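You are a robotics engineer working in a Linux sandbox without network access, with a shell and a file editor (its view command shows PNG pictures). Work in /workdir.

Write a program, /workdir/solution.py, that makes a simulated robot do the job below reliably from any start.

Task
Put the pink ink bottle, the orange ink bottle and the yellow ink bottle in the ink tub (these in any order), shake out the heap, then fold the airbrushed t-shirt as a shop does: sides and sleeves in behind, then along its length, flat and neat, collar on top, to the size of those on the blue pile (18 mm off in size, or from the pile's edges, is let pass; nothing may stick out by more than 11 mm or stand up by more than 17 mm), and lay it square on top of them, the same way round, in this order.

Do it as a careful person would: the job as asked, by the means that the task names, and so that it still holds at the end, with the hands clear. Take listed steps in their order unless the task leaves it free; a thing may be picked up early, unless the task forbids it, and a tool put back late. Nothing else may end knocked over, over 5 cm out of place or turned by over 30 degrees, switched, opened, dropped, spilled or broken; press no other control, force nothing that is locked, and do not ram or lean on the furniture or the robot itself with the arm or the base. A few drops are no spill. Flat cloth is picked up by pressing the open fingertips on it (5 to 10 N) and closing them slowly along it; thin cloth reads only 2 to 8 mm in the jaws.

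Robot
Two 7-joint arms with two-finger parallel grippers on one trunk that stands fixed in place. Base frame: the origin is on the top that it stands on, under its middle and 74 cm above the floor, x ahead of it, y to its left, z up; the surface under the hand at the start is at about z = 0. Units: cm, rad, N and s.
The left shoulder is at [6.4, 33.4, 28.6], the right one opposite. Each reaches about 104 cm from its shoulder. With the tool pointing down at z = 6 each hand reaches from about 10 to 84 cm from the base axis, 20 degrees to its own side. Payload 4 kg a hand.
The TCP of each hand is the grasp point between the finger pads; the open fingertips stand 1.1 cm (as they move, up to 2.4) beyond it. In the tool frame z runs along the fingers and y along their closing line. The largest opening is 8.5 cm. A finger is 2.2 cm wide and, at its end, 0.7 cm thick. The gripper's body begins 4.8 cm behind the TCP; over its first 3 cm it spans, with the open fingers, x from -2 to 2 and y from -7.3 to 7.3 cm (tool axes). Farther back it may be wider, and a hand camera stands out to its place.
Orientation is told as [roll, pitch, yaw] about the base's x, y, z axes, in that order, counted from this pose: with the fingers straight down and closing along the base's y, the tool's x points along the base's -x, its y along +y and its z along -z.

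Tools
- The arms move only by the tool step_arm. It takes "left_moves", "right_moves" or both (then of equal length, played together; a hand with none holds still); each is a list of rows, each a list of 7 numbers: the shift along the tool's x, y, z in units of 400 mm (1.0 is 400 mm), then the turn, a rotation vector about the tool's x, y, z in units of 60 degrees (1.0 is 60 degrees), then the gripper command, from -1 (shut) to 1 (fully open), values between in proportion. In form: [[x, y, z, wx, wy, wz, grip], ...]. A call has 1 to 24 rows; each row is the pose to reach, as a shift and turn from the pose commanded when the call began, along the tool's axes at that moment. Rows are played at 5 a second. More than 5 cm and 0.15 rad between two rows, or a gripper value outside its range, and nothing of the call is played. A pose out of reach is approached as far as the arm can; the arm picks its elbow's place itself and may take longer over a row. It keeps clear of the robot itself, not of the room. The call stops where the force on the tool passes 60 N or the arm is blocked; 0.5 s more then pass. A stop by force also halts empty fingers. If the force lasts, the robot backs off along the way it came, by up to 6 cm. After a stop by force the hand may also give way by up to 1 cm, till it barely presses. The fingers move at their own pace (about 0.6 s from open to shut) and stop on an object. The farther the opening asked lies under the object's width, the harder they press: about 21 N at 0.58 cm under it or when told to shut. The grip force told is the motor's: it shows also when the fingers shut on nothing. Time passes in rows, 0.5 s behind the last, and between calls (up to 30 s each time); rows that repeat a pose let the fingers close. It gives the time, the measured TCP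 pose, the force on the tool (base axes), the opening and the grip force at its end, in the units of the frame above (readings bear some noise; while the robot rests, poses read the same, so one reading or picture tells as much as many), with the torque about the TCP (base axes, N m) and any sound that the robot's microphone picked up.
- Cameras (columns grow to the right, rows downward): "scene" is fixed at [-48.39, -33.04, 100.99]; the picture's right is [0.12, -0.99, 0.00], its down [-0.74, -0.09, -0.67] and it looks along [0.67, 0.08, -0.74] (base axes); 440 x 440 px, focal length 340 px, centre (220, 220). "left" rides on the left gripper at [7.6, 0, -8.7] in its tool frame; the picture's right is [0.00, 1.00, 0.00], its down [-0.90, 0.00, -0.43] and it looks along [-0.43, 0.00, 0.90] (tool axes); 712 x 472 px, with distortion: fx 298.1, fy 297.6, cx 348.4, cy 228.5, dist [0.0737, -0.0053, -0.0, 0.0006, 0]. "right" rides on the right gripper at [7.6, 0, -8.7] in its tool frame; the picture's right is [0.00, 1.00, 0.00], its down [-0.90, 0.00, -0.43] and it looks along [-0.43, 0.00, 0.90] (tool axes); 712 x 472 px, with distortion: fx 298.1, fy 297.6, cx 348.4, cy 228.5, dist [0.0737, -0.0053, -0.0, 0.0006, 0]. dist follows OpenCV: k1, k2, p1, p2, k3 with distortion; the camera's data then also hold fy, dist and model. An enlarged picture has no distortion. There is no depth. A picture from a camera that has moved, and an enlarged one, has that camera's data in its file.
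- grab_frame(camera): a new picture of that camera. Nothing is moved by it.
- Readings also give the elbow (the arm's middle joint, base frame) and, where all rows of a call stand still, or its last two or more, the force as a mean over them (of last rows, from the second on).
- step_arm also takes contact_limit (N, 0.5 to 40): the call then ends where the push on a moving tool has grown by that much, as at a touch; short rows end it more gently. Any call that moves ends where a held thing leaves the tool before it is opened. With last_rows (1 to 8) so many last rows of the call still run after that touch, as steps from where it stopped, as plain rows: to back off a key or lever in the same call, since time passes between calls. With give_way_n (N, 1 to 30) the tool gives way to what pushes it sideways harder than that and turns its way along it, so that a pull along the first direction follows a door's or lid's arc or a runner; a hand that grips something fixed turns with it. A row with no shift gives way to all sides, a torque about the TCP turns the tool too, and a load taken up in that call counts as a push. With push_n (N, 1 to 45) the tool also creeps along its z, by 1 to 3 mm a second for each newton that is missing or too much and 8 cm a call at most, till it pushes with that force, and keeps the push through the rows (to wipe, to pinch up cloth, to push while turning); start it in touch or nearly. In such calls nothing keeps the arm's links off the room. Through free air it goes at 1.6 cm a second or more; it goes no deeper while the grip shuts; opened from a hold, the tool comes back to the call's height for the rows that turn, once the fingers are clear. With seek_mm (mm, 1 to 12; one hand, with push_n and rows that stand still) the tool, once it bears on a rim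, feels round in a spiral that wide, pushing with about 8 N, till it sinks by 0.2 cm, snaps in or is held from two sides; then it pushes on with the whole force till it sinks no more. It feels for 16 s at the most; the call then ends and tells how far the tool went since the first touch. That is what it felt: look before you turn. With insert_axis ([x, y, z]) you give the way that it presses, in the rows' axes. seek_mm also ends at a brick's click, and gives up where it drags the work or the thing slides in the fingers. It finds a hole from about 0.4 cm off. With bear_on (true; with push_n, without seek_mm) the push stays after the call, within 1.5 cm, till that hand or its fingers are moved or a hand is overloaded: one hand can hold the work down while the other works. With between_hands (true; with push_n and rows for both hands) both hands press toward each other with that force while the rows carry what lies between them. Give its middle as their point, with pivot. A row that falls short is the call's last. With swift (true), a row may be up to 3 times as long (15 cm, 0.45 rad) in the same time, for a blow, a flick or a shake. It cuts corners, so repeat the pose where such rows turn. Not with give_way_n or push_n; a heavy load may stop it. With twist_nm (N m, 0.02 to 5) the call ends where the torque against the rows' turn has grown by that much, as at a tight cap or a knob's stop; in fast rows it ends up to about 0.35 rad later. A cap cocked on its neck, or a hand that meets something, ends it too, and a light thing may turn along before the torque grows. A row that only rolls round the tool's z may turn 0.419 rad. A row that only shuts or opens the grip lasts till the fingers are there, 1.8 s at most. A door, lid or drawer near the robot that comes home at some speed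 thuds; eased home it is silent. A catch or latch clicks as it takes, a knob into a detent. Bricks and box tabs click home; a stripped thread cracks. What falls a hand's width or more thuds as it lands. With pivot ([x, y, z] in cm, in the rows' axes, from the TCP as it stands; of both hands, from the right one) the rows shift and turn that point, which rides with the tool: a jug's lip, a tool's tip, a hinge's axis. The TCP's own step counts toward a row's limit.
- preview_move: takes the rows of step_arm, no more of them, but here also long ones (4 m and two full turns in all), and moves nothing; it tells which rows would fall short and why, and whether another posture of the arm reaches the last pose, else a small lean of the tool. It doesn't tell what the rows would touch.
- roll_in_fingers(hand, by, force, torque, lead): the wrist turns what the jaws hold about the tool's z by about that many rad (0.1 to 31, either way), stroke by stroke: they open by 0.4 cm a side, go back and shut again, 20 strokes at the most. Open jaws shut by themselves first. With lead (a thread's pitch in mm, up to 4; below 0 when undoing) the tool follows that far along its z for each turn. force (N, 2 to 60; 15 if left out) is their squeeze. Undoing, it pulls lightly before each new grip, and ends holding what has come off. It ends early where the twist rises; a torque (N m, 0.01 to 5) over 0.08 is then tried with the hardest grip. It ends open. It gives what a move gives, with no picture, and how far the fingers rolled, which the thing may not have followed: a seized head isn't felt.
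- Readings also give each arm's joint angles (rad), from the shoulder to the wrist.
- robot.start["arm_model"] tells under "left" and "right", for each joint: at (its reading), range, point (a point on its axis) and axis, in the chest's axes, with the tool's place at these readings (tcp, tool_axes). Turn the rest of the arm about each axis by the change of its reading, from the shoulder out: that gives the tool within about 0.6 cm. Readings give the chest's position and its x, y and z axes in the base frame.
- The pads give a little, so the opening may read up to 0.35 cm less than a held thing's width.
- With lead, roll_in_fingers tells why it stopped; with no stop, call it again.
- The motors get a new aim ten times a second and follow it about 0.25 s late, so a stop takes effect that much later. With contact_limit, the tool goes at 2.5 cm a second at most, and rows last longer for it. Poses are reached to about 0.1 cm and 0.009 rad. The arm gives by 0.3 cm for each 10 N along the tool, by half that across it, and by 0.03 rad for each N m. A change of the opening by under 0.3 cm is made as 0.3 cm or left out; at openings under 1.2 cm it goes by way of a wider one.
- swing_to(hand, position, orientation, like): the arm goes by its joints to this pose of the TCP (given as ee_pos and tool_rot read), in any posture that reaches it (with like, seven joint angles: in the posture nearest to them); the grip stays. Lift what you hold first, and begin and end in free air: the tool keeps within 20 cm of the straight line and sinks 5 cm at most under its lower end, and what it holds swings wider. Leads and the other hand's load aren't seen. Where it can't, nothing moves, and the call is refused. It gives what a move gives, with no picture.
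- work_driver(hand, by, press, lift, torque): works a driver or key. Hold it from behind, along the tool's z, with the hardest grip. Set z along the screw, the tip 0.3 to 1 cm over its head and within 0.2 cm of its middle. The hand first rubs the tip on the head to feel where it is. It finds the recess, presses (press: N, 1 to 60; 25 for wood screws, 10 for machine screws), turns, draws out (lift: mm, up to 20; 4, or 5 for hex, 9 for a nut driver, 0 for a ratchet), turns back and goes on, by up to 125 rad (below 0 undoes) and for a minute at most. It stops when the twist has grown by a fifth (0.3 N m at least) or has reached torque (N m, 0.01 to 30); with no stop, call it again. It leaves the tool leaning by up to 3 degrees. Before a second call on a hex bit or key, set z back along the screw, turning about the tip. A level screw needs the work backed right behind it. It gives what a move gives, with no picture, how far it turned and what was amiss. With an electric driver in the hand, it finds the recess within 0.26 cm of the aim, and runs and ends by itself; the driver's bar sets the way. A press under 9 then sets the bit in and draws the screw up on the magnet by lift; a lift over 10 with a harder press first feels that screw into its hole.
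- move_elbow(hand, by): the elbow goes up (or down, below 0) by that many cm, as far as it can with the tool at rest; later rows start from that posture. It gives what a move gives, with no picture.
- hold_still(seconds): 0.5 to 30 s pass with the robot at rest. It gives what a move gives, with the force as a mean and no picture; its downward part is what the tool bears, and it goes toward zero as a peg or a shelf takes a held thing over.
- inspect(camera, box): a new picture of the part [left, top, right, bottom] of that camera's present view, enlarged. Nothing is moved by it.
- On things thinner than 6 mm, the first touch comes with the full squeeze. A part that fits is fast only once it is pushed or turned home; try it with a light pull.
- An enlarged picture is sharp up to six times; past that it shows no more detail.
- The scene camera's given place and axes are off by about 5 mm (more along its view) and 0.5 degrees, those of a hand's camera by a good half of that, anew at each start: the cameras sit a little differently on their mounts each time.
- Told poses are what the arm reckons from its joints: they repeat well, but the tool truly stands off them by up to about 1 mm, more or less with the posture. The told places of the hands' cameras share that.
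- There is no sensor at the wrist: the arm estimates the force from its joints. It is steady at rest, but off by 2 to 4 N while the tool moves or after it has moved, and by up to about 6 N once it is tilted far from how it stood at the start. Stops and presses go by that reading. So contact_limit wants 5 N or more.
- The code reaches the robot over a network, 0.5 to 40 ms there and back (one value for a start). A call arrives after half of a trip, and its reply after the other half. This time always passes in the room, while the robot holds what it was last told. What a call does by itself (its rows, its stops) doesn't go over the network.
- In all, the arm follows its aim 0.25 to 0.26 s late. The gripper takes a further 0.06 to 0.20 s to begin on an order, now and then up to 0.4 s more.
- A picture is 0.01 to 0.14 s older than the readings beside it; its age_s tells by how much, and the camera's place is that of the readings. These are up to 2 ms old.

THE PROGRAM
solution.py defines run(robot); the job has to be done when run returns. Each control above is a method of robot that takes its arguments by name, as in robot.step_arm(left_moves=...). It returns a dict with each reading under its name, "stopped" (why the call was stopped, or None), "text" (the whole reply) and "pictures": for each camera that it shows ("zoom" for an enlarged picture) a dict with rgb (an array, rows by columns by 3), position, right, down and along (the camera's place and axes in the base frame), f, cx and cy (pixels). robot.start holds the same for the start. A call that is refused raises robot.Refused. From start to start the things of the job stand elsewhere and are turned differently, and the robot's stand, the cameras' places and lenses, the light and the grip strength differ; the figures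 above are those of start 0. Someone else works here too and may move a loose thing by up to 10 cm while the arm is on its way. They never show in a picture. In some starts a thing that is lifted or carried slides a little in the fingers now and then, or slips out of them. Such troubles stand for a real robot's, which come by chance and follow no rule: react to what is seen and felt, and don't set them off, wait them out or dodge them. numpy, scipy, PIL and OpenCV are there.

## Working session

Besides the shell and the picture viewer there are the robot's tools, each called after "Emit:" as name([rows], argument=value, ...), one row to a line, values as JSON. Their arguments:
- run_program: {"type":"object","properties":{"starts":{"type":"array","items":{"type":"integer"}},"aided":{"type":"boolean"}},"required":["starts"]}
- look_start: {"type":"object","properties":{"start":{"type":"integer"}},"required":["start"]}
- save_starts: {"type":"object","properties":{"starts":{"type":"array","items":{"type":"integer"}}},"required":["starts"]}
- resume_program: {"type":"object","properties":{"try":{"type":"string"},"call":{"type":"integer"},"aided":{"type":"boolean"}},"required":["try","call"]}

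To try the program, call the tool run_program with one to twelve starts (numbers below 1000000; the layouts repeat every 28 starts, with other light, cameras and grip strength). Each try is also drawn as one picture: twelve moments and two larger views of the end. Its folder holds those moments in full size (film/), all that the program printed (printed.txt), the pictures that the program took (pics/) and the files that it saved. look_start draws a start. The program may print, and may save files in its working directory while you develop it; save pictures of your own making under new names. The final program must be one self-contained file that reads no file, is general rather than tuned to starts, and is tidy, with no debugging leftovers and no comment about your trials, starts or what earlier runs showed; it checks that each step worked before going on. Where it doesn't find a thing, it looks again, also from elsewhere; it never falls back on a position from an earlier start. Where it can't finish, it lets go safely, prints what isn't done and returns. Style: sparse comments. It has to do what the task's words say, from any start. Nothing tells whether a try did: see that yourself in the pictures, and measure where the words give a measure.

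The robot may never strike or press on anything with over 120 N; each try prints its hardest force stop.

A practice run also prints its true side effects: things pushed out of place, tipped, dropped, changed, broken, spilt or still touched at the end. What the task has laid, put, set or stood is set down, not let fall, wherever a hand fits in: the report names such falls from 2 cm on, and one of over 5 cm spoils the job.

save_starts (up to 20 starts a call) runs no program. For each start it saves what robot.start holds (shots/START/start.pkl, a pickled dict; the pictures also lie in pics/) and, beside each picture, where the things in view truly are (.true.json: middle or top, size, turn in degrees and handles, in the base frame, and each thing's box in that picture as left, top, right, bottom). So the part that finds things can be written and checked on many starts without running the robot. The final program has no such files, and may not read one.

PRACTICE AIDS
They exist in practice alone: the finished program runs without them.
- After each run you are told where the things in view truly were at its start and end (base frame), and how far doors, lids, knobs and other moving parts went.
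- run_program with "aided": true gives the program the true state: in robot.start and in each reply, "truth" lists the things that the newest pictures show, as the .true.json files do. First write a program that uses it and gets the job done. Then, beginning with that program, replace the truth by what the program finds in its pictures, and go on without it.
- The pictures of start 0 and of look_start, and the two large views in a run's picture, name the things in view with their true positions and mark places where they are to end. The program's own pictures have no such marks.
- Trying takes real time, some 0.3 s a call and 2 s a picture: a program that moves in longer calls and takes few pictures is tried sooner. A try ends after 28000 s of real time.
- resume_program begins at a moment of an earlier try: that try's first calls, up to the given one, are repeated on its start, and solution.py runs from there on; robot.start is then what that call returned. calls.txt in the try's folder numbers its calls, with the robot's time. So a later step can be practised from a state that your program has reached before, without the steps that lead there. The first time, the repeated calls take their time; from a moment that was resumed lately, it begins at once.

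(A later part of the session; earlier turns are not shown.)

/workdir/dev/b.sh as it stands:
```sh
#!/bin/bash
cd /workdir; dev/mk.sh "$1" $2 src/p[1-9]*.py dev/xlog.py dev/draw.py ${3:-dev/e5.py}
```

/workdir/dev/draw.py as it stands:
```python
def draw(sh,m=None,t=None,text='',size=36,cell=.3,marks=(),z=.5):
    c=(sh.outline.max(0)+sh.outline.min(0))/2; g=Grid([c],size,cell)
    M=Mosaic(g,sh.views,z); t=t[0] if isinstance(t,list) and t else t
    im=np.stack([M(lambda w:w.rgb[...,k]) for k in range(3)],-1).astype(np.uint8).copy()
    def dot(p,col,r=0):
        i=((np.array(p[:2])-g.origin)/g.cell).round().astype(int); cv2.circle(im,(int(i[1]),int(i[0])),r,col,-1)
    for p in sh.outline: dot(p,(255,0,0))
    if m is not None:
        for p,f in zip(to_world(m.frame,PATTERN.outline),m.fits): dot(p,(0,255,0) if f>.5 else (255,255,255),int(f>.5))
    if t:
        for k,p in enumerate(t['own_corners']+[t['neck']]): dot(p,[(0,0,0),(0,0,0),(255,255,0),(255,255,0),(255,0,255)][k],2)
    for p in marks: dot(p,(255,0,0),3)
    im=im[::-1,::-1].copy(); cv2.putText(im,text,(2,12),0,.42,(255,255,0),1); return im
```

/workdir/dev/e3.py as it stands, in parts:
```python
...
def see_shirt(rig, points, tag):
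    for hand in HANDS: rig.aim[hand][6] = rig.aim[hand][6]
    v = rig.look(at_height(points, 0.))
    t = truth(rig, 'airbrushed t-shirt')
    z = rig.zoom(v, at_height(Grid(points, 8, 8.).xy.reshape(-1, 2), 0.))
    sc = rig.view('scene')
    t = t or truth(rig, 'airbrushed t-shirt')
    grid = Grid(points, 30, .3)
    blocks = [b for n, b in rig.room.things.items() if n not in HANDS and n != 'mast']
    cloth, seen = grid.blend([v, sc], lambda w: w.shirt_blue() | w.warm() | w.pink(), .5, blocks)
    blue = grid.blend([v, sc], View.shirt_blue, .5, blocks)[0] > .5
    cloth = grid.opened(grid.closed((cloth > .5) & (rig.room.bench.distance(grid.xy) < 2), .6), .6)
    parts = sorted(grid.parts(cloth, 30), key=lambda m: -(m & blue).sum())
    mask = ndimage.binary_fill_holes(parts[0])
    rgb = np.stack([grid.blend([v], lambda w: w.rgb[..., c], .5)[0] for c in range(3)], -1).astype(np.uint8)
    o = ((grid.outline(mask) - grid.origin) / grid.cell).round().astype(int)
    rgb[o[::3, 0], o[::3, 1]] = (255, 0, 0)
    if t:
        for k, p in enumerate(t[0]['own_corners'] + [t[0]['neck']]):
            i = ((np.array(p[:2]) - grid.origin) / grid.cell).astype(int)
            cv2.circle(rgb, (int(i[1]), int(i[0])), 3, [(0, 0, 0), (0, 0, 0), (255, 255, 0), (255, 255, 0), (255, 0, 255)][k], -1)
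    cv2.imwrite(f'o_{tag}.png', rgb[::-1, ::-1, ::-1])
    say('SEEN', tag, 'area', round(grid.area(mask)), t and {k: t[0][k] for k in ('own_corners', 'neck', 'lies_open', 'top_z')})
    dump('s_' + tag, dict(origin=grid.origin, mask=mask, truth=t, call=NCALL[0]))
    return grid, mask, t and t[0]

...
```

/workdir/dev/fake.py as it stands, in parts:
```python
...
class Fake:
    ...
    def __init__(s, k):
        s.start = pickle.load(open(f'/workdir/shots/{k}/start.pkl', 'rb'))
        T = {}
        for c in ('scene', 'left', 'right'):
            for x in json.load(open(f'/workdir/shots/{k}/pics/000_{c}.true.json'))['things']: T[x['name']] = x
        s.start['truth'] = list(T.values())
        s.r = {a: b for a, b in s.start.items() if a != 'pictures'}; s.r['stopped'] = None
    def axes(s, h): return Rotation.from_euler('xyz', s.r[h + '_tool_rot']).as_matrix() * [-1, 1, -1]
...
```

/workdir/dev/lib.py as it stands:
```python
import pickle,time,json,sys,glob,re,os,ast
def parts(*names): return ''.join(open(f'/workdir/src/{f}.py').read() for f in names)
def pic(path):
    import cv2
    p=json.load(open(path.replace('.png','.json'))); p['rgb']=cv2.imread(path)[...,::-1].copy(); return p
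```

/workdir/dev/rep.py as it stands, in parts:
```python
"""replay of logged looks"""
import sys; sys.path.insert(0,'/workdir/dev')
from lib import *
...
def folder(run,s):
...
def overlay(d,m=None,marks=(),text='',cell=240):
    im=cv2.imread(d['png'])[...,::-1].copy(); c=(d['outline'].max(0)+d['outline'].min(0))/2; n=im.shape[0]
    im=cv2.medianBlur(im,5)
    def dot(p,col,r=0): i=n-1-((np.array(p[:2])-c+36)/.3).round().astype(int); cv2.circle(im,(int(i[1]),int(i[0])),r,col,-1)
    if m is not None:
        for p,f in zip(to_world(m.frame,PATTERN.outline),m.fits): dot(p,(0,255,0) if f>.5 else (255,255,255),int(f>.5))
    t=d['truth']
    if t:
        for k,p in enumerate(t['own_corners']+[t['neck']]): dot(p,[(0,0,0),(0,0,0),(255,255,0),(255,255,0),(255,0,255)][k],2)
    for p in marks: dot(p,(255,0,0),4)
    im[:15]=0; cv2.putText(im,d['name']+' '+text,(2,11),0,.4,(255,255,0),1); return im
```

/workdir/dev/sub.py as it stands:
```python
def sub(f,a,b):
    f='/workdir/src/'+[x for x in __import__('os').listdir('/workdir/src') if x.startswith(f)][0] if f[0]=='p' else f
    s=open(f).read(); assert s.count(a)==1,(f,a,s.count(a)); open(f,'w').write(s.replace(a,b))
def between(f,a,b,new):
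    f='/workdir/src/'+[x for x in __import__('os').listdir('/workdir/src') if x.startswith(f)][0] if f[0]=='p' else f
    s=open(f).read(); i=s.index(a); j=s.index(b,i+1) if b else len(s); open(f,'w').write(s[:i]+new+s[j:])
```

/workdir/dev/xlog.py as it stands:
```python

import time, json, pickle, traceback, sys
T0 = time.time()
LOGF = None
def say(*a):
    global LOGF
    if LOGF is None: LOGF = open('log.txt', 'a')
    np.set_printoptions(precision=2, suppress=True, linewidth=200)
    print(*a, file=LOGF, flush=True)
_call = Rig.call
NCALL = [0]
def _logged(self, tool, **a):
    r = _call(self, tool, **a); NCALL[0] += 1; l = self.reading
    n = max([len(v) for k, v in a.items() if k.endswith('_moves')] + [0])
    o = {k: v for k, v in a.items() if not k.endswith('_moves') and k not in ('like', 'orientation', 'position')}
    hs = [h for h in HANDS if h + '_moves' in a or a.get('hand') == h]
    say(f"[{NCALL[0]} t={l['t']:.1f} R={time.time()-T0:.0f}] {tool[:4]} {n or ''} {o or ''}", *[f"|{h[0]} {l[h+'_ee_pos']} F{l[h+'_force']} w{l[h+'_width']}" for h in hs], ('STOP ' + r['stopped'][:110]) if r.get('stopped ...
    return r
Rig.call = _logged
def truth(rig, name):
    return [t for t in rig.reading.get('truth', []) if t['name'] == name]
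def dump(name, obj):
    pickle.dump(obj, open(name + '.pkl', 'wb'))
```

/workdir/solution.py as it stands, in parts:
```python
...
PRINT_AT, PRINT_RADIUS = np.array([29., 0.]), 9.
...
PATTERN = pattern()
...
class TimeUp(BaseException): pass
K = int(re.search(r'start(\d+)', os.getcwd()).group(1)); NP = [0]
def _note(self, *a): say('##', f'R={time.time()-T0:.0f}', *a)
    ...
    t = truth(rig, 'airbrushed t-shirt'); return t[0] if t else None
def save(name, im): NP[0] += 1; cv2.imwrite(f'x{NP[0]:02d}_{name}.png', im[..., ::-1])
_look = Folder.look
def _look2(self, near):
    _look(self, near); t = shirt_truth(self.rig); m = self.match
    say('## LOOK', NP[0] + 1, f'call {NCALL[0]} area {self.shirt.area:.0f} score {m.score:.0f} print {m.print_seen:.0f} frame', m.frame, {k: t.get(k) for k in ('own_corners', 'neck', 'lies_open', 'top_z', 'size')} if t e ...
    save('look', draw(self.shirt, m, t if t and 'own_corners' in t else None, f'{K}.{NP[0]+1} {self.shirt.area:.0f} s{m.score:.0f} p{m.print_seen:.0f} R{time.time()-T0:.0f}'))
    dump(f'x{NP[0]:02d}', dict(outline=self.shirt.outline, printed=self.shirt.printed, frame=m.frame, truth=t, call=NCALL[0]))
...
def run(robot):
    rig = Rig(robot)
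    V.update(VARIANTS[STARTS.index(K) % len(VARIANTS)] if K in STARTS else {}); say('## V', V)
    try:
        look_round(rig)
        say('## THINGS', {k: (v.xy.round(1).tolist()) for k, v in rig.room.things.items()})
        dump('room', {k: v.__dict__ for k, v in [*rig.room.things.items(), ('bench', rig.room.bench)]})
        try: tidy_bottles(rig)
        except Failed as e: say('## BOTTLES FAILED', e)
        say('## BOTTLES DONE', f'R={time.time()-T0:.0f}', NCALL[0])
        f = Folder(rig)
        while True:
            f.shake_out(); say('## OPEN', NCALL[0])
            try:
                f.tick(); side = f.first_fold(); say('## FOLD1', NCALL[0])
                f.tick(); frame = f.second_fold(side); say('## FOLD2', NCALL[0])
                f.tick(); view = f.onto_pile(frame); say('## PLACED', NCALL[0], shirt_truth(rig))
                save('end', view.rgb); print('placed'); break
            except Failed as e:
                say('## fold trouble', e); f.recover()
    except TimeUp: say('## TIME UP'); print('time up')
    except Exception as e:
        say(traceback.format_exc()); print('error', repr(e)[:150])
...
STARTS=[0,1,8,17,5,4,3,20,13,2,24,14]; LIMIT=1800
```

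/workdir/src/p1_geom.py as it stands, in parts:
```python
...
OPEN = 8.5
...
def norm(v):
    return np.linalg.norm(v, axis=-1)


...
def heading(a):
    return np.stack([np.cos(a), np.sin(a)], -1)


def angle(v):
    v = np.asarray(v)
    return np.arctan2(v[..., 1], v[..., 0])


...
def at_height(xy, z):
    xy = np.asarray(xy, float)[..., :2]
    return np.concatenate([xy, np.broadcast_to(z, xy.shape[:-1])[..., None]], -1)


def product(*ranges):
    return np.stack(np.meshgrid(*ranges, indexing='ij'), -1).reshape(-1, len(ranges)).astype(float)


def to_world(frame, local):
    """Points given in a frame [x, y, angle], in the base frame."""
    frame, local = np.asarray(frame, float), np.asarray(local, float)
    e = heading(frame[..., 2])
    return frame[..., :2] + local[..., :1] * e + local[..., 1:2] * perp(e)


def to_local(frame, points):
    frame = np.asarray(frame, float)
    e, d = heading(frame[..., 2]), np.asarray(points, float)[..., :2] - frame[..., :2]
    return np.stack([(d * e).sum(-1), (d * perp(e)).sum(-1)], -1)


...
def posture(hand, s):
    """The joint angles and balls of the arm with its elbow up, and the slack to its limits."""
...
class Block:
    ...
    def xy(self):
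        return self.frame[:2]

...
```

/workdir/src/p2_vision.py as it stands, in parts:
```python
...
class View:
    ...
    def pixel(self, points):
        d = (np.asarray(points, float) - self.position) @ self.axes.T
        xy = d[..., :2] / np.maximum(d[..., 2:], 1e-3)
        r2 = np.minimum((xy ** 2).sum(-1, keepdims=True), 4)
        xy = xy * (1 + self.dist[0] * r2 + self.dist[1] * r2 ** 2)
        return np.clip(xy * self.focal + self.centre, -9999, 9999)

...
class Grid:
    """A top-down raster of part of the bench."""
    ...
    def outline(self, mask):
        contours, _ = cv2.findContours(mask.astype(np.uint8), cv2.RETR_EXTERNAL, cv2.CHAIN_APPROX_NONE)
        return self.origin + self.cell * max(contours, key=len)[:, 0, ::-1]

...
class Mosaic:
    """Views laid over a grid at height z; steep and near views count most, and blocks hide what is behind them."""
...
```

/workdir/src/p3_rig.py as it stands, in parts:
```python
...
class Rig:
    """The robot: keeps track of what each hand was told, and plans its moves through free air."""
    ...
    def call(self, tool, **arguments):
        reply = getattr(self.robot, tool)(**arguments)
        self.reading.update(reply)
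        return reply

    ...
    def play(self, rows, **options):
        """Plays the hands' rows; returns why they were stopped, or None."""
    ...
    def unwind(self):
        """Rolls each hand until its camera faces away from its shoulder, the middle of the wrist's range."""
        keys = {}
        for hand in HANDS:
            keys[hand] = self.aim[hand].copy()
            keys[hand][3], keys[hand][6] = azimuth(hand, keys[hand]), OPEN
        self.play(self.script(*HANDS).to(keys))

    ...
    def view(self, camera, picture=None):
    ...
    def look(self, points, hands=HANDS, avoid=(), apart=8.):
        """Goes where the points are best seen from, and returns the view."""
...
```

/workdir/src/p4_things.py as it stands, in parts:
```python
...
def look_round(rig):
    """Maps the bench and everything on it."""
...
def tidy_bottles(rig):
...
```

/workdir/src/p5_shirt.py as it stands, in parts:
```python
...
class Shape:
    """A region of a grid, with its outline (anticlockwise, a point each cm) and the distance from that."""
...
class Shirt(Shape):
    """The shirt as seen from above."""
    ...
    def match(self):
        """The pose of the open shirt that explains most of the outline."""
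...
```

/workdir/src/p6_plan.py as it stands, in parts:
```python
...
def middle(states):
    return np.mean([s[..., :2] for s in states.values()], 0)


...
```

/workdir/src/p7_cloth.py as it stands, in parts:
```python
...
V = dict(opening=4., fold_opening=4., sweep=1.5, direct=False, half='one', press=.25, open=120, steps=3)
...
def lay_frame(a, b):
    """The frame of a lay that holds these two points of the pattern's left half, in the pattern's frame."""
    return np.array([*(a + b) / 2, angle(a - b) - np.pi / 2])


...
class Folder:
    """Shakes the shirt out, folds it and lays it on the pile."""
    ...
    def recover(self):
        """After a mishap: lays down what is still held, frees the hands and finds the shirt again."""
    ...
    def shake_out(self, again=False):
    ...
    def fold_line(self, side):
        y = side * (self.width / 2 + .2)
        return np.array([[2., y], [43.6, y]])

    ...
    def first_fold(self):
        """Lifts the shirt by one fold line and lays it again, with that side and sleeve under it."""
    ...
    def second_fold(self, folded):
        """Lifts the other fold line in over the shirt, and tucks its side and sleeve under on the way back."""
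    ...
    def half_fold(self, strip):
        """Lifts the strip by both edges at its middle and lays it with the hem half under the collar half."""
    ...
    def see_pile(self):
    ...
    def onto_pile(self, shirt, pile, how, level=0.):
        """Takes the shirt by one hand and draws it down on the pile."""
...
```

```bash
cd /workdir; ls runs | tail -30; cat dev/t_cl.py
```

```text
004_start5
004_start7
004_start9
005_start0
005_start1
005_start13
005_start14
005_start17
005_start2
005_start20
005_start24
005_start3
005_start4
005_start5
005_start8
006_start1
006_start5
006_start8
007_start0
007_start1
007_start13
007_start14
007_start17
007_start2
007_start20
007_start24
007_start3
007_start4
007_start5
007_start8
"""plan feasibility of side lays / folds in all layouts, with a synthetic flat shirt"""
import sys; sys.path.insert(0,'dev')
from lib import *
exec(parts('p1_geom','p2_vision','p3_rig','p4_things','p5_shirt','p6_plan','p7_cloth')); exec(open('dev/off.py').read())
np.set_printoptions(precision=1,suppress=True,linewidth=200)
def setup(s):
    st=pickle.load(open(f'shots/{s}/start.pkl','rb'))
    class R: start=st
    rig=Rig(R); Vs=survey_views(f'runs/005_start{s}'); rig.room=room=Room(*find_bench(Vs)); find_things(room,Vs)
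    for i,k in zip(INKS,TUB_SPOTS): room.things[i]=standing(to_world(room.things['tub'].frame,k))
    b=room.bench; heap=room.things['heap'].xy; l=heading(b.frame[2]); l=l*np.sign((heap-b.xy)@l); n=perp(heading(b.frame[2]))*room.walls[0]
    o=b.xy+l*b.size[0]/2+n*b.size[1]/2
    rig.W=lambda a,bb:o-a*l-bb*n; rig.tab=lambda p:np.stack([(o-np.asarray(p)[...,:2])@l,(o-np.asarray(p)[...,:2])@n],-1); rig.l=l
    Folder.look=lambda s,n:None; Folder.note=lambda s,*a:None
    return rig,Folder(rig)
def fake_shirt(f,frame,up=True,poly=None):
    poly=to_world(frame,PATTERN.outline if poly is None else poly); g=Grid(poly,20,.3)
    m=cv2.fillPoly(np.zeros(g.xy.shape[:2],np.uint8),[np.round((poly-g.origin)/g.cell)[:,::-1].astype(np.int32)],1)>0
    sh=Shirt.__new__(Shirt); Shape.__init__(sh,g,m); sh.samples=g.xy[::7,::7][m[::7,::7]]
    sh.printed=g.xy[norm(g.xy-to_world(frame,PRINT_AT))<(9 if up else 0)]; f.shirt=sh; f.match=sh.match()
def plot(rig,polys,lays=(),text=''):
    g=Grid([[-6,-6],[170,90]],0,.4); W=rig.W(g.xy[...,:1],g.xy[...,1:]); im=np.zeros(W.shape[:2]+(3,),np.uint8); im[rig.room.bench.distance(W)<0]=(60,90,60)
    for t in rig.room.things.values(): im[t.distance(W)<0]=(150,150,150) if t.height>12 else (200,120,40)
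    im=im.transpose(1,0,2).copy(); P=lambda p:((rig.tab(p)-g.origin)/g.cell).astype(np.int32)
    for p,c in zip(polys,[(90,90,200),(120,200,255),(255,255,255)]): cv2.polylines(im,[P(p)],True,c)
    for lay in lays:
        for h,r in lay.rows.items(): cv2.polylines(im,[P(r[:,:2])],False,(255,80,80) if h=='left' else (255,255,0))
    cv2.putText(im,text,(2,12),0,.42,(255,255,255),1); return im
if __name__=='__main__':
  L=[]
  for s in map(int,sys.argv[1:]):
    rig,f=setup(s)
    for flip in (0,1):
      for side in (1,-1):
        ang=angle(rig.l)+np.pi*flip; c=rig.W(50,{0:38,8:38,17:38}.get(s,55))
        frame=np.array([*(c-25*heading(ang)),ang]); fake_shirt(f,frame); t=time.time()
        try:
            lay,fp,span=f.plan_side(side); t1=time.time()-t
            a,b=HEM_CORNER + [1.4, -1.4], SLEEVE_TIP + [-.2, -2.]
            fr=lay_frame(a,b); loc=lambda p:to_world(lay.frame,to_local(fr,p)*[1,side])
            o,e=loc([0,0]),loc([1,0]); f2=np.array([*o,angle(e-o)]); fake_shirt(f,f2)
            res=[]
            for sd in (1,-1):
                try: res.append(f.plan_first_fold(sd)+(sd,))
                except Failed as e: pass
            txt=f'{s} flip{flip} side{side} {lay.score:.0f} run{lay.run:.0f} t{t1:.0f} fold {[round(r[0].score) for r in res]}'
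            polys=[to_world(frame,PATTERN.outline),to_world(f2,PATTERN.outline)]
            if res:
                l2,fp,sd=max(res,key=lambda r:r[0].score); q=to_local(lay_frame(*f.fold_line(1)),PATTERN.outline); q[:,0]=np.minimum(q[:,0],0); polys.append(to_world(l2.frame,q*[1,sd]))
            L.append(plot(rig,polys,[lay],txt))
        except Failed as e: txt=f'{s} flip{flip} side{side} {e}'; L.append(plot(rig,[to_world(frame,PATTERN.outline)],[],txt))
        print(txt,flush=True)
  show(f'/tmp/t_cl{sys.argv[1]}.png',L,4,1)
```

```bash
cd /workdir && cat > dev/e5.py <<'EOF'
import os, re
class TimeUp(BaseException): pass
K = int(re.search(r'start(\d+)', os.getcwd()).group(1)); NP = [0]
def _note(self, *a): say('##', f'R={time.time()-T0:.0f}', *a)
def _tick(self):
    if time.time() - T0 > LIMIT: raise TimeUp()
Folder.note, Folder.tick = _note, _tick
def shirt_truth(rig):
    t = truth(rig, 'airbrushed t-shirt'); return t[0] if t else None
def save(name, im): NP[0] += 1; cv2.imwrite(f'x{NP[0]:02d}_{name}.png', im[..., ::-1])
_look = Folder.look
def _look2(self, near):
    _look(self, near); t = shirt_truth(self.rig); m = self.match
    say('## LOOK', NP[0] + 1, f'call {NCALL[0]} area {self.shirt.area:.0f} score {m.score:.0f} print {m.print_seen:.0f} frame', m.frame, {k: t.get(k) for k in ('own_corners', 'neck', 'lies_open', 'top_z', 'size')} if t else None)
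    save('look', draw(self.shirt, m, t if t and 'own_corners' in t else None, f'{K}.{NP[0]+1} {self.shirt.area:.0f} s{m.score:.0f} p{m.print_seen:.0f} R{time.time()-T0:.0f}'))
    dump(f'x{NP[0]:02d}', dict(outline=self.shirt.outline, printed=self.shirt.printed, frame=m.frame, truth=t, call=NCALL[0]))
Folder.look = _look2
def _hanging(self):
    save('hang', self.rig.view('scene').rgb)
Folder.hanging = _hanging
def flat(views, frame, name, text, z, size=(30, 18), cell=.1):
    local = product(np.arange(size[0], -size[0], -cell), np.arange(size[1], -size[1], -cell)).reshape(int(round(2 * size[0] / cell)), -1, 2)
    class G: xy = to_world(frame, local)
    M = Mosaic(G, views, z); im = np.stack([M(lambda w: w.rgb[..., k]) for k in range(3)], -1).astype(np.uint8).copy()
    cv2.putText(im, f'{K} {name} {text}', (2, 14), 0, .45, (255, 255, 0), 1); save(name, im)
    dump(f'v{NP[0]:02d}', dict(frame=frame, views=[dict(rgb=v.rgb, position=v.position, right=v.axes[0], down=v.axes[1], along=v.axes[2], f=v.focal[0], fy=v.focal[1], cx=v.centre[0], cy=v.centre[1], dist=v.dist, hand=v.hand, hiders=v.hiders, colour=v.bench_colour) for v in views]))
def close_up(f, frame, name, z=.6, size=(30, 18)):
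    t = shirt_truth(f.rig) or {}
    flat([v for v in f.shirt.views if v.hand], frame, name, f"top {t.get('top_z')}", z, size)
def side_view(f, xy, z, name):
    v = f.rig.view('scene'); uv = v.pixel(at_height(xy, z)); b = np.clip([uv[0] - 62, uv[1] - 62, uv[0] + 62, uv[1] + 62], 0, 439).astype(int).tolist()
    if b[2] - b[0] > 20 and b[3] - b[1] > 20:
        save(name, f.rig.call('inspect', camera='scene', box=b)['pictures']['zoom']['rgb'])
def placed(f, pile, view):
    t = shirt_truth(f.rig) or {}; p = [x for x in f.rig.reading.get('truth', []) if 'pile' in x['name']]
    say('## PLACED', NCALL[0], t, p, pile.frame, pile.size)
    flat([view], pile.frame, 'end', f"top {t.get('top_z')}", 4.6, (18, 18))
    save('endraw', view.rgb)
    v2 = f.rig.look(at_height(to_world(pile.frame, 15 * product([-1, 0, 1], [-1, 0, 1])), 3.), [f.pile_hand], avoid=[view.post], apart=35.)
    save('endraw2', v2.rgb); flat([v2], pile.frame, 'end2', '', 4.6, (18, 18))
def run(robot):
    rig = Rig(robot)
    V.update(VARIANTS[STARTS.index(K) % len(VARIANTS)] if K in STARTS else {}); say('## V', V)
    try:
        look_round(rig)
        say('## THINGS', {k: (v.xy.round(1).tolist()) for k, v in rig.room.things.items()})
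        dump('room', {k: v.__dict__ for k, v in [*rig.room.things.items(), ('bench', rig.room.bench)]})
        try: tidy_bottles(rig)
        except Failed as e: say('## BOTTLES FAILED', e)
        say('## BOTTLES DONE', f'R={time.time()-T0:.0f}', NCALL[0])
        f = Folder(rig); again = False
        while True:
            f.shake_out(again); say('## OPEN', NCALL[0]); again = True
            close_up(f, np.array([*to_world(f.match.frame, [24, 0]), f.match.frame[2]]), 'f0', size=(30, 30))
            try:
                try: side = f.first_fold(); say('## FOLD1', NCALL[0])
                finally: close_up(f, np.array([*to_world(f.match.frame, [24, 0]), f.match.frame[2]]), 'f1', size=(30, 30))
                shirt = f.second_fold(side); say('## FOLD2', NCALL[0]); close_up(f, shirt.frame, 'f2')
                if V['half'] != 'one':
                    shirt = f.half_fold(shirt); say('## FOLD3', NCALL[0]); close_up(f, shirt.frame, 'f3', 1., (18, 18))
                pile = f.see_pile(); flat([rig.view(f.pile_hand)], pile.frame, 'pile', '', 3.8, (18, 18))
                placed(f, pile, f.onto_pile(shirt, pile, V['half'])); print('placed')
                break
            except Failed as e:
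                say('## fold trouble', e); f.tick(); f.recover()
    except TimeUp: say('## TIME UP'); print('time up')
    except Exception as e:
        say(traceback.format_exc()); print('error', repr(e)[:150])
VARIANTS = [dict(half=h, open=100, **o) for o in (dict(), dict(direct=True, sweep=0.), dict(direct=True, span1=1.), dict(direct=True, sweep=3., fold_opening=3.)) for h in ('one', 'edge', 'collar')]
EOF
python - <<'EOF'
import sys; sys.path.insert(0,'/workdir/dev')
from sub import *
sub('/workdir/dev/xlog.py', "('STOP ' + r['stopped'][:110]) if r.get('stopped') else '')", "('STOP ' + r['stopped'][:110]) if r.get('stopped') else '')\n    tx = r.get('text', '')\n    if any(w in tx for w in ('short', 'sound', 'thud', 'reach')): say('   TEXT', ' | '.join(x for x in tx.split('\\n') if any(w in x for w in ('short', 'sound', 'thud', 'reach')))[:300])")
EOF
cat > dev/t_fold.py <<'EOF'
"""offline: run the fold steps on a synthetic shirt with the kinematic stand-in"""
import sys; sys.path.insert(0,'/workdir/dev')
from rep import *
from fake import Fake
def fake_shirt(f,frame,poly,up=True):
    poly=to_world(frame,poly); g=Grid(poly,20,.3)
    m=cv2.fillPoly(np.zeros(g.xy.shape[:2],np.uint8),[np.round((poly-g.origin)/g.cell)[:,::-1].astype(np.int32)],1)>0
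    sh=Shirt.__new__(Shirt); Shape.__init__(sh,g,m); sh.samples=g.xy[::7,::7][m[::7,::7]]
    sh.printed=g.xy[norm(g.xy-to_world(frame,PRINT_AT))<(7 if up else 0)]; f.shirt=sh; f.match=sh.match()
def laid(lay,fr,side):
    loc=lambda p:to_world(lay.frame,to_local(fr,p)*[1,side])
    o,e=loc(np.array([0.,0])),loc(np.array([1.,0])); return np.array([*o,angle(e-o)])
for s in map(int,sys.argv[1:]):
  for half in ('one','edge','collar'):
    rig,f=folder('007',s); V['half']=half; rig.robot=Fake(s%28); f.still_there=lambda h:True
    Rig.swing=lambda self,h,g:self.aim.__setitem__(h,g.copy()); Rig.settle=lambda *a:None; Rig.glide=lambda self,rows,ignore=():self.play(rows)
    Rig.balls=lambda self,h:posture(h,self.aim[h])[1]
    rig.unwind(); log=[]; f.note=lambda *a:log.append(a)
    ang=angle(rig.l)+np.pi*(s%2); c=rig.W(50,{0:38,8:38,17:38,1:38,4:38,5:38}.get(s,55)); frame=np.array([*(c-25*heading(ang)),ang])
    fake_shirt(f,frame,PATTERN.outline); st={}
    ld=f.lay_down
    def lay_down(lay,**k): st['lay']=lay; ld(lay,**k)
    f.lay_down=lay_down; t=time.time()
    try:
        def look1(near):
            lay=st['lay']; sd=1 if to_local(frame,middle(lay.starts))[1]>0 else -1
            fr=laid(lay,lay_frame(*f.fold_line(1)),sd); p=PATTERN.outline.copy(); p[:,1]=sd*np.minimum(sd*p[:,1],f.width/2); fake_shirt(f,fr,p); st['fr']=fr
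        f.look=look1; side=f.first_fold(); a=st['lay'].score
        def look2(near): p=PATTERN.outline.copy(); p[:,1]=np.clip(p[:,1],-f.width/2,f.width/2); fake_shirt(f,st['fr'],p)
        f.look=look2; sh=f.second_fold(side); b=[x[1] for x in log if x[0]=='fold2'][0]; c=0
        if half!='one':
            def look3(near): fake_shirt(f,st['lay'].frame,np.array([[2,-10.5],[2,10.5],[-22,10.5],[-22,-10.5]]))
            f.look=look3; sh=f.half_fold(sh); c=st['lay'].score
        f.look_at_pile=lambda:None
        f.onto_pile(sh,rig.room.things['pile'],half)
        print(s,half,'fold1 %.0f fold2 %.0f half %.0f move %.0f'%(a,b,c,st['lay'].score),sh.size,'t%.0f'%(time.time()-t),flush=True)
    except Failed as e: print(s,half,'FAILED',e,[x[0] for x in log],flush=True)
EOF
(timeout 550 python dev/t_fold.py 0 17 3 2 > /tmp/a.txt 2>&1 &) ; timeout 550 python dev/t_fold.py 1 20 24 14 13; cat /tmp/a.txt
```

```text
1 one fold1 23 fold2 6 half 0 move 2 [48.3 22.2] t6
1 edge FAILED the shirt is out of reach ['fold points', 'unplanned', 'fold points', 'fold1', 'fold points', 'fold2', 'measured']
1 collar FAILED the shirt is out of reach ['fold points', 'unplanned', 'fold points', 'fold1', 'fold points', 'fold2', 'measured']
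20 one fold1 33 fold2 6 half 0 move 5 [48.1 22.3] t4
20 edge FAILED the shirt is out of reach ['fold points', 'fold points', 'fold1', 'fold points', 'fold2', 'measured']
20 collar FAILED the shirt is out of reach ['fold points', 'fold points', 'fold1', 'fold points', 'fold2', 'measured']
24 one fold1 31 fold2 5 half 0 move 5 [48.2 22.4] t2
24 edge fold1 8 fold2 4 half 9 move 5 [24.  21.4] t12
24 collar fold1 8 fold2 4 half 9 move 5 [24.  21.4] t9
14 one fold1 36 fold2 6 half 0 move 4 [48.2 22.1] t2
14 edge fold1 33 fold2 6 half 9 move 2 [23.9 21.2] t7
14 collar fold1 33 fold2 6 half 9 move 4 [23.9 21.2] t6
13 one fold1 23 fold2 5 half 0 move 4 [48.2 22.3] t1
13 edge FAILED the shirt is out of reach ['fold points', 'unplanned', 'fold points', 'fold1', 'fold points', 'fold2', 'measured']
13 collar FAILED the shirt is out of reach ['fold points', 'unplanned', 'fold points', 'fold1', 'fold points', 'fold2', 'measured']
0 one fold1 29 fold2 4 half 0 move 4 [48.2 21.7] t2
0 edge fold1 16 fold2 5 half 7 move 4 [24.  21.4] t7
0 collar fold1 16 fold2 5 half 6 move 4 [24.  21.3] t6
17 one fold1 23 fold2 6 half 0 move 4 [48.2 22.3] t11
17 edge fold1 4 fold2 5 half 8 move 4 [24.  21.3] t20
17 collar fold1 4 fold2 5 half 8 move 3 [24.  21.3] t17
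3 one fold1 23 fold2 5 half 0 move 4 [48.2 22.6] t4
3 edge FAILED the shirt is out of reach ['fold points', 'unplanned', 'fold points', 'fold1', 'fold points', 'fold2', 'measured']
3 collar FAILED the shirt is out of reach ['fold points', 'unplanned', 'fold points', 'fold1', 'fold points', 'fold2', 'measured']
Traceback (most recent call last):
  File "/workdir/dev/t_fold.py", line 15, in <module>
    rig,f=folder('007',s); V['half']=half; rig.robot=Fake(s%28); f.still_there=lambda h:True
          ~~~~~~^^^^^^^^^
  File "/workdir/dev/rep.py", line 14, in folder
    rig=Rig(R); d=pickle.load(open(f'/workdir/runs/{run}_start{s}/room.pkl','rb')); T={}
                              ~~~~^^^^^^^^^^^^^^^^^^^^^^^^^^^^^^^^^^^^^^^^^^^^^^^
FileNotFoundError: [Errno 2] No such file or directory: '/workdir/runs/007_start2/room.pkl'
```

```bash
cd /workdir && cat runs/007_start2/log.txt | cut -c1-260 | tail -40; ls runs/007_start2 runs/007_start2/pics
```

```text
[18 t=45.8 R=82] step 5  |l [39.93, 33.07, 49.99] F[1.4, 1.4, 0.3] w8.53 
[19 t=45.8 R=83] grab  {'camera': 'left'} 
[20 t=52.6 R=90] step 24  |r [43.13, -62.88, 37.47] F[0.4, 0.0, -1.3] w8.53 
[21 t=57.7 R=95] step 21  |r [-29.86, -82.24, 26.07] F[1.4, 0.7, 1.1] w8.53 
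[22 t=60.5 R=98] swin  {'hand': 'right'} |r [-29.83, -82.29, 26.07] F[-0.1, 1.5, -0.4] w8.53 
[23 t=65.8 R=103] step 23  |l [-5.92, -17.57, 49.97] F[0.7, 2.2, -2.4] w8.53 
[24 t=65.8 R=104] grab  {'camera': 'left'} 
[25 t=68.5 R=107] step 5  |l [4.92, -0.82, 50.05] F[0.4, 0.5, -2.9] w8.53 
[26 t=71.8 R=110] swin  {'hand': 'left'} |l [4.91, -0.86, 50.0] F[2.8, 1.1, -2.0] w8.53 
[27 t=74.3 R=113] step 9  |r [-19.07, -55.9, 50.03] F[-0.5, 1.6, -0.8] w8.53 
[28 t=74.3 R=114] grab  {'camera': 'right'} 
[29 t=78.3 R=119] step 9  |l [37.35, 19.56, 49.99] F[0.2, -1.3, 1.5] w8.53 
[30 t=78.3 R=120] grab  {'camera': 'left'} 
[31 t=81.6 R=124] step 5  |l [31.05, 40.54, 50.02] F[0.7, 0.9, 1.6] w8.53 
[32 t=86.7 R=128] swin  {'hand': 'left'} |l [30.91, 40.59, 50.03] F[0.2, 0.5, -0.2] w8.53 
[33 t=88.2 R=131] step 5  |l [24.3, 61.67, 49.89] F[0.9, 1.3, 0.4] w8.53 
[34 t=88.2 R=132] grab  {'camera': 'left'} 
[35 t=96.2 R=145] step 8  |l [40.04, 32.99, 49.91] F[2.0, 1.8, 0.1] w8.53 
[36 t=96.2 R=146] grab  {'camera': 'left'} 
[37 t=100.2 R=151] step 8  |r [-15.74, -80.26, 26.08] F[1.7, 1.7, 0.3] w8.53 
[38 t=105.5 R=157] step 23  |l [-5.85, -17.59, 50.08] F[0.3, 1.4, -1.9] w8.53 
[39 t=105.5 R=159] grab  {'camera': 'left'} 
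[40 t=108.1 R=163] step 5  |l [4.95, -0.89, 50.08] F[1.9, 0.5, -0.6] w8.53 
[41 t=112.6 R=168] swin  {'hand': 'left'} |l [4.97, -0.85, 50.07] F[-0.3, 3.2, -0.9] w8.53 
[42 t=115.5 R=172] step 8  |r [-19.12, -56.04, 49.84] F[-0.2, 0.2, 0.8] w8.53 
[43 t=115.5 R=173] grab  {'camera': 'right'} 
[44 t=120.9 R=180] step 20  |l [35.88, 47.7, 53.08] F[0.8, -1.2, 1.7] w8.53 
[45 t=124.9 R=185] swin  {'hand': 'left'} |l [35.87, 47.74, 53.03] F[-0.1, 0.9, 1.4] w8.53 
[46 t=126.8 R=187] step 6  |l [24.34, 61.64, 49.98] F[1.9, 0.0, 2.9] w8.53 
[47 t=126.8 R=188] grab  {'camera': 'left'} 
[48 t=132.3 R=196] step 20  |l [11.63, -0.48, 50.11] F[2.8, -1.0, 1.3] w8.53 
[49 t=132.3 R=198] grab  {'camera': 'left'} 
Traceback (most recent call last):
  File "solution.py", line 1970, in run
    look_round(rig)
    ~~~~~~~~~~^^^^^
  File "solution.py", line 941, in look_round
    raise Failed('not found: ' + ', '.join(missing))
<run_path>.Failed: not found: pile, heap

runs/007_start2:
calls.txt
film
film.png
log.txt
pics
printed.txt
solution.py

runs/007_start2/pics:
000_left.json
000_left.png
000_right.json
000_right.png
000_scene.json
000_scene.png
002_left.json
002_left.png
003_right.json
003_right.png
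006_right.json
006_right.png
011_left.json
011_left.png
015_right.json
015_right.png
018_right.json
018_right.png
022_left.json
022_left.png
025_left.json
025_left.png
033_left.json
033_left.png
038_right.json
038_right.png
041_left.json
041_left.png
046_left.json
046_left.png
049_left.json
049_left.png
053_left.json
053_left.png
058_right.json
058_right.png
063_left.json
063_left.png
066_left.json
066_left.png
```

```bash
cd /workdir && python - <<'EOF'
import sys; sys.path.insert(0,'/workdir/dev')
from sub import *
f='/workdir/dev/e5.py'
sub(f,"""                    shirt = f.half_fold(shirt); say('## FOLD3', NCALL[0]); close_up(f, shirt.frame, 'f3', 1., (18, 18))
""","""                    n = NCALL[0]
                    try: shirt = f.half_fold(shirt); say('## FOLD3', NCALL[0]); close_up(f, shirt.frame, 'f3', 1., (18, 18))
                    except Failed as e:
                        if NCALL[0] > n: raise
                        say('## no half fold', e); V['half'] = 'one'
""")
between(f,"VARIANTS =",None,"""VARIANTS = [dict(open=100, **o) for o in (dict(half='edge'), dict(half='collar', direct=True), dict(half='edge', direct=True, sweep=0.), dict(half='collar', span1=1., direct=True), dict(half='collar', sweep=0.), dict(half='edge', sweep=3., direct=True),
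    dict(), dict(direct=True, sweep=0.), dict(direct=True, span1=1.), dict(direct=True, sweep=3.), dict(direct=True, fold_opening=3.), dict(direct=True, shake1=True, span1=1.))]
""")
EOF
dev/b.sh "0,17,24,14,8,2,1,5,4,3,20,13" 2400; cd /workdir; timeout 40 python dev/fake.py 0; tail -3 /tmp/fake_start0/log.txt | cut -c1-200
```

```text
2055 solution.py
[210 t=191.9 R=38] grab  {'camera': 'right'} 
[211 t=193.2 R=39] step 4  |r [48.5, -76.76, 38.0] F[0.0, 0.0, 0.0] w8.5 
[212 t=193.2 R=39] grab  {'camera': 'right'} 
```

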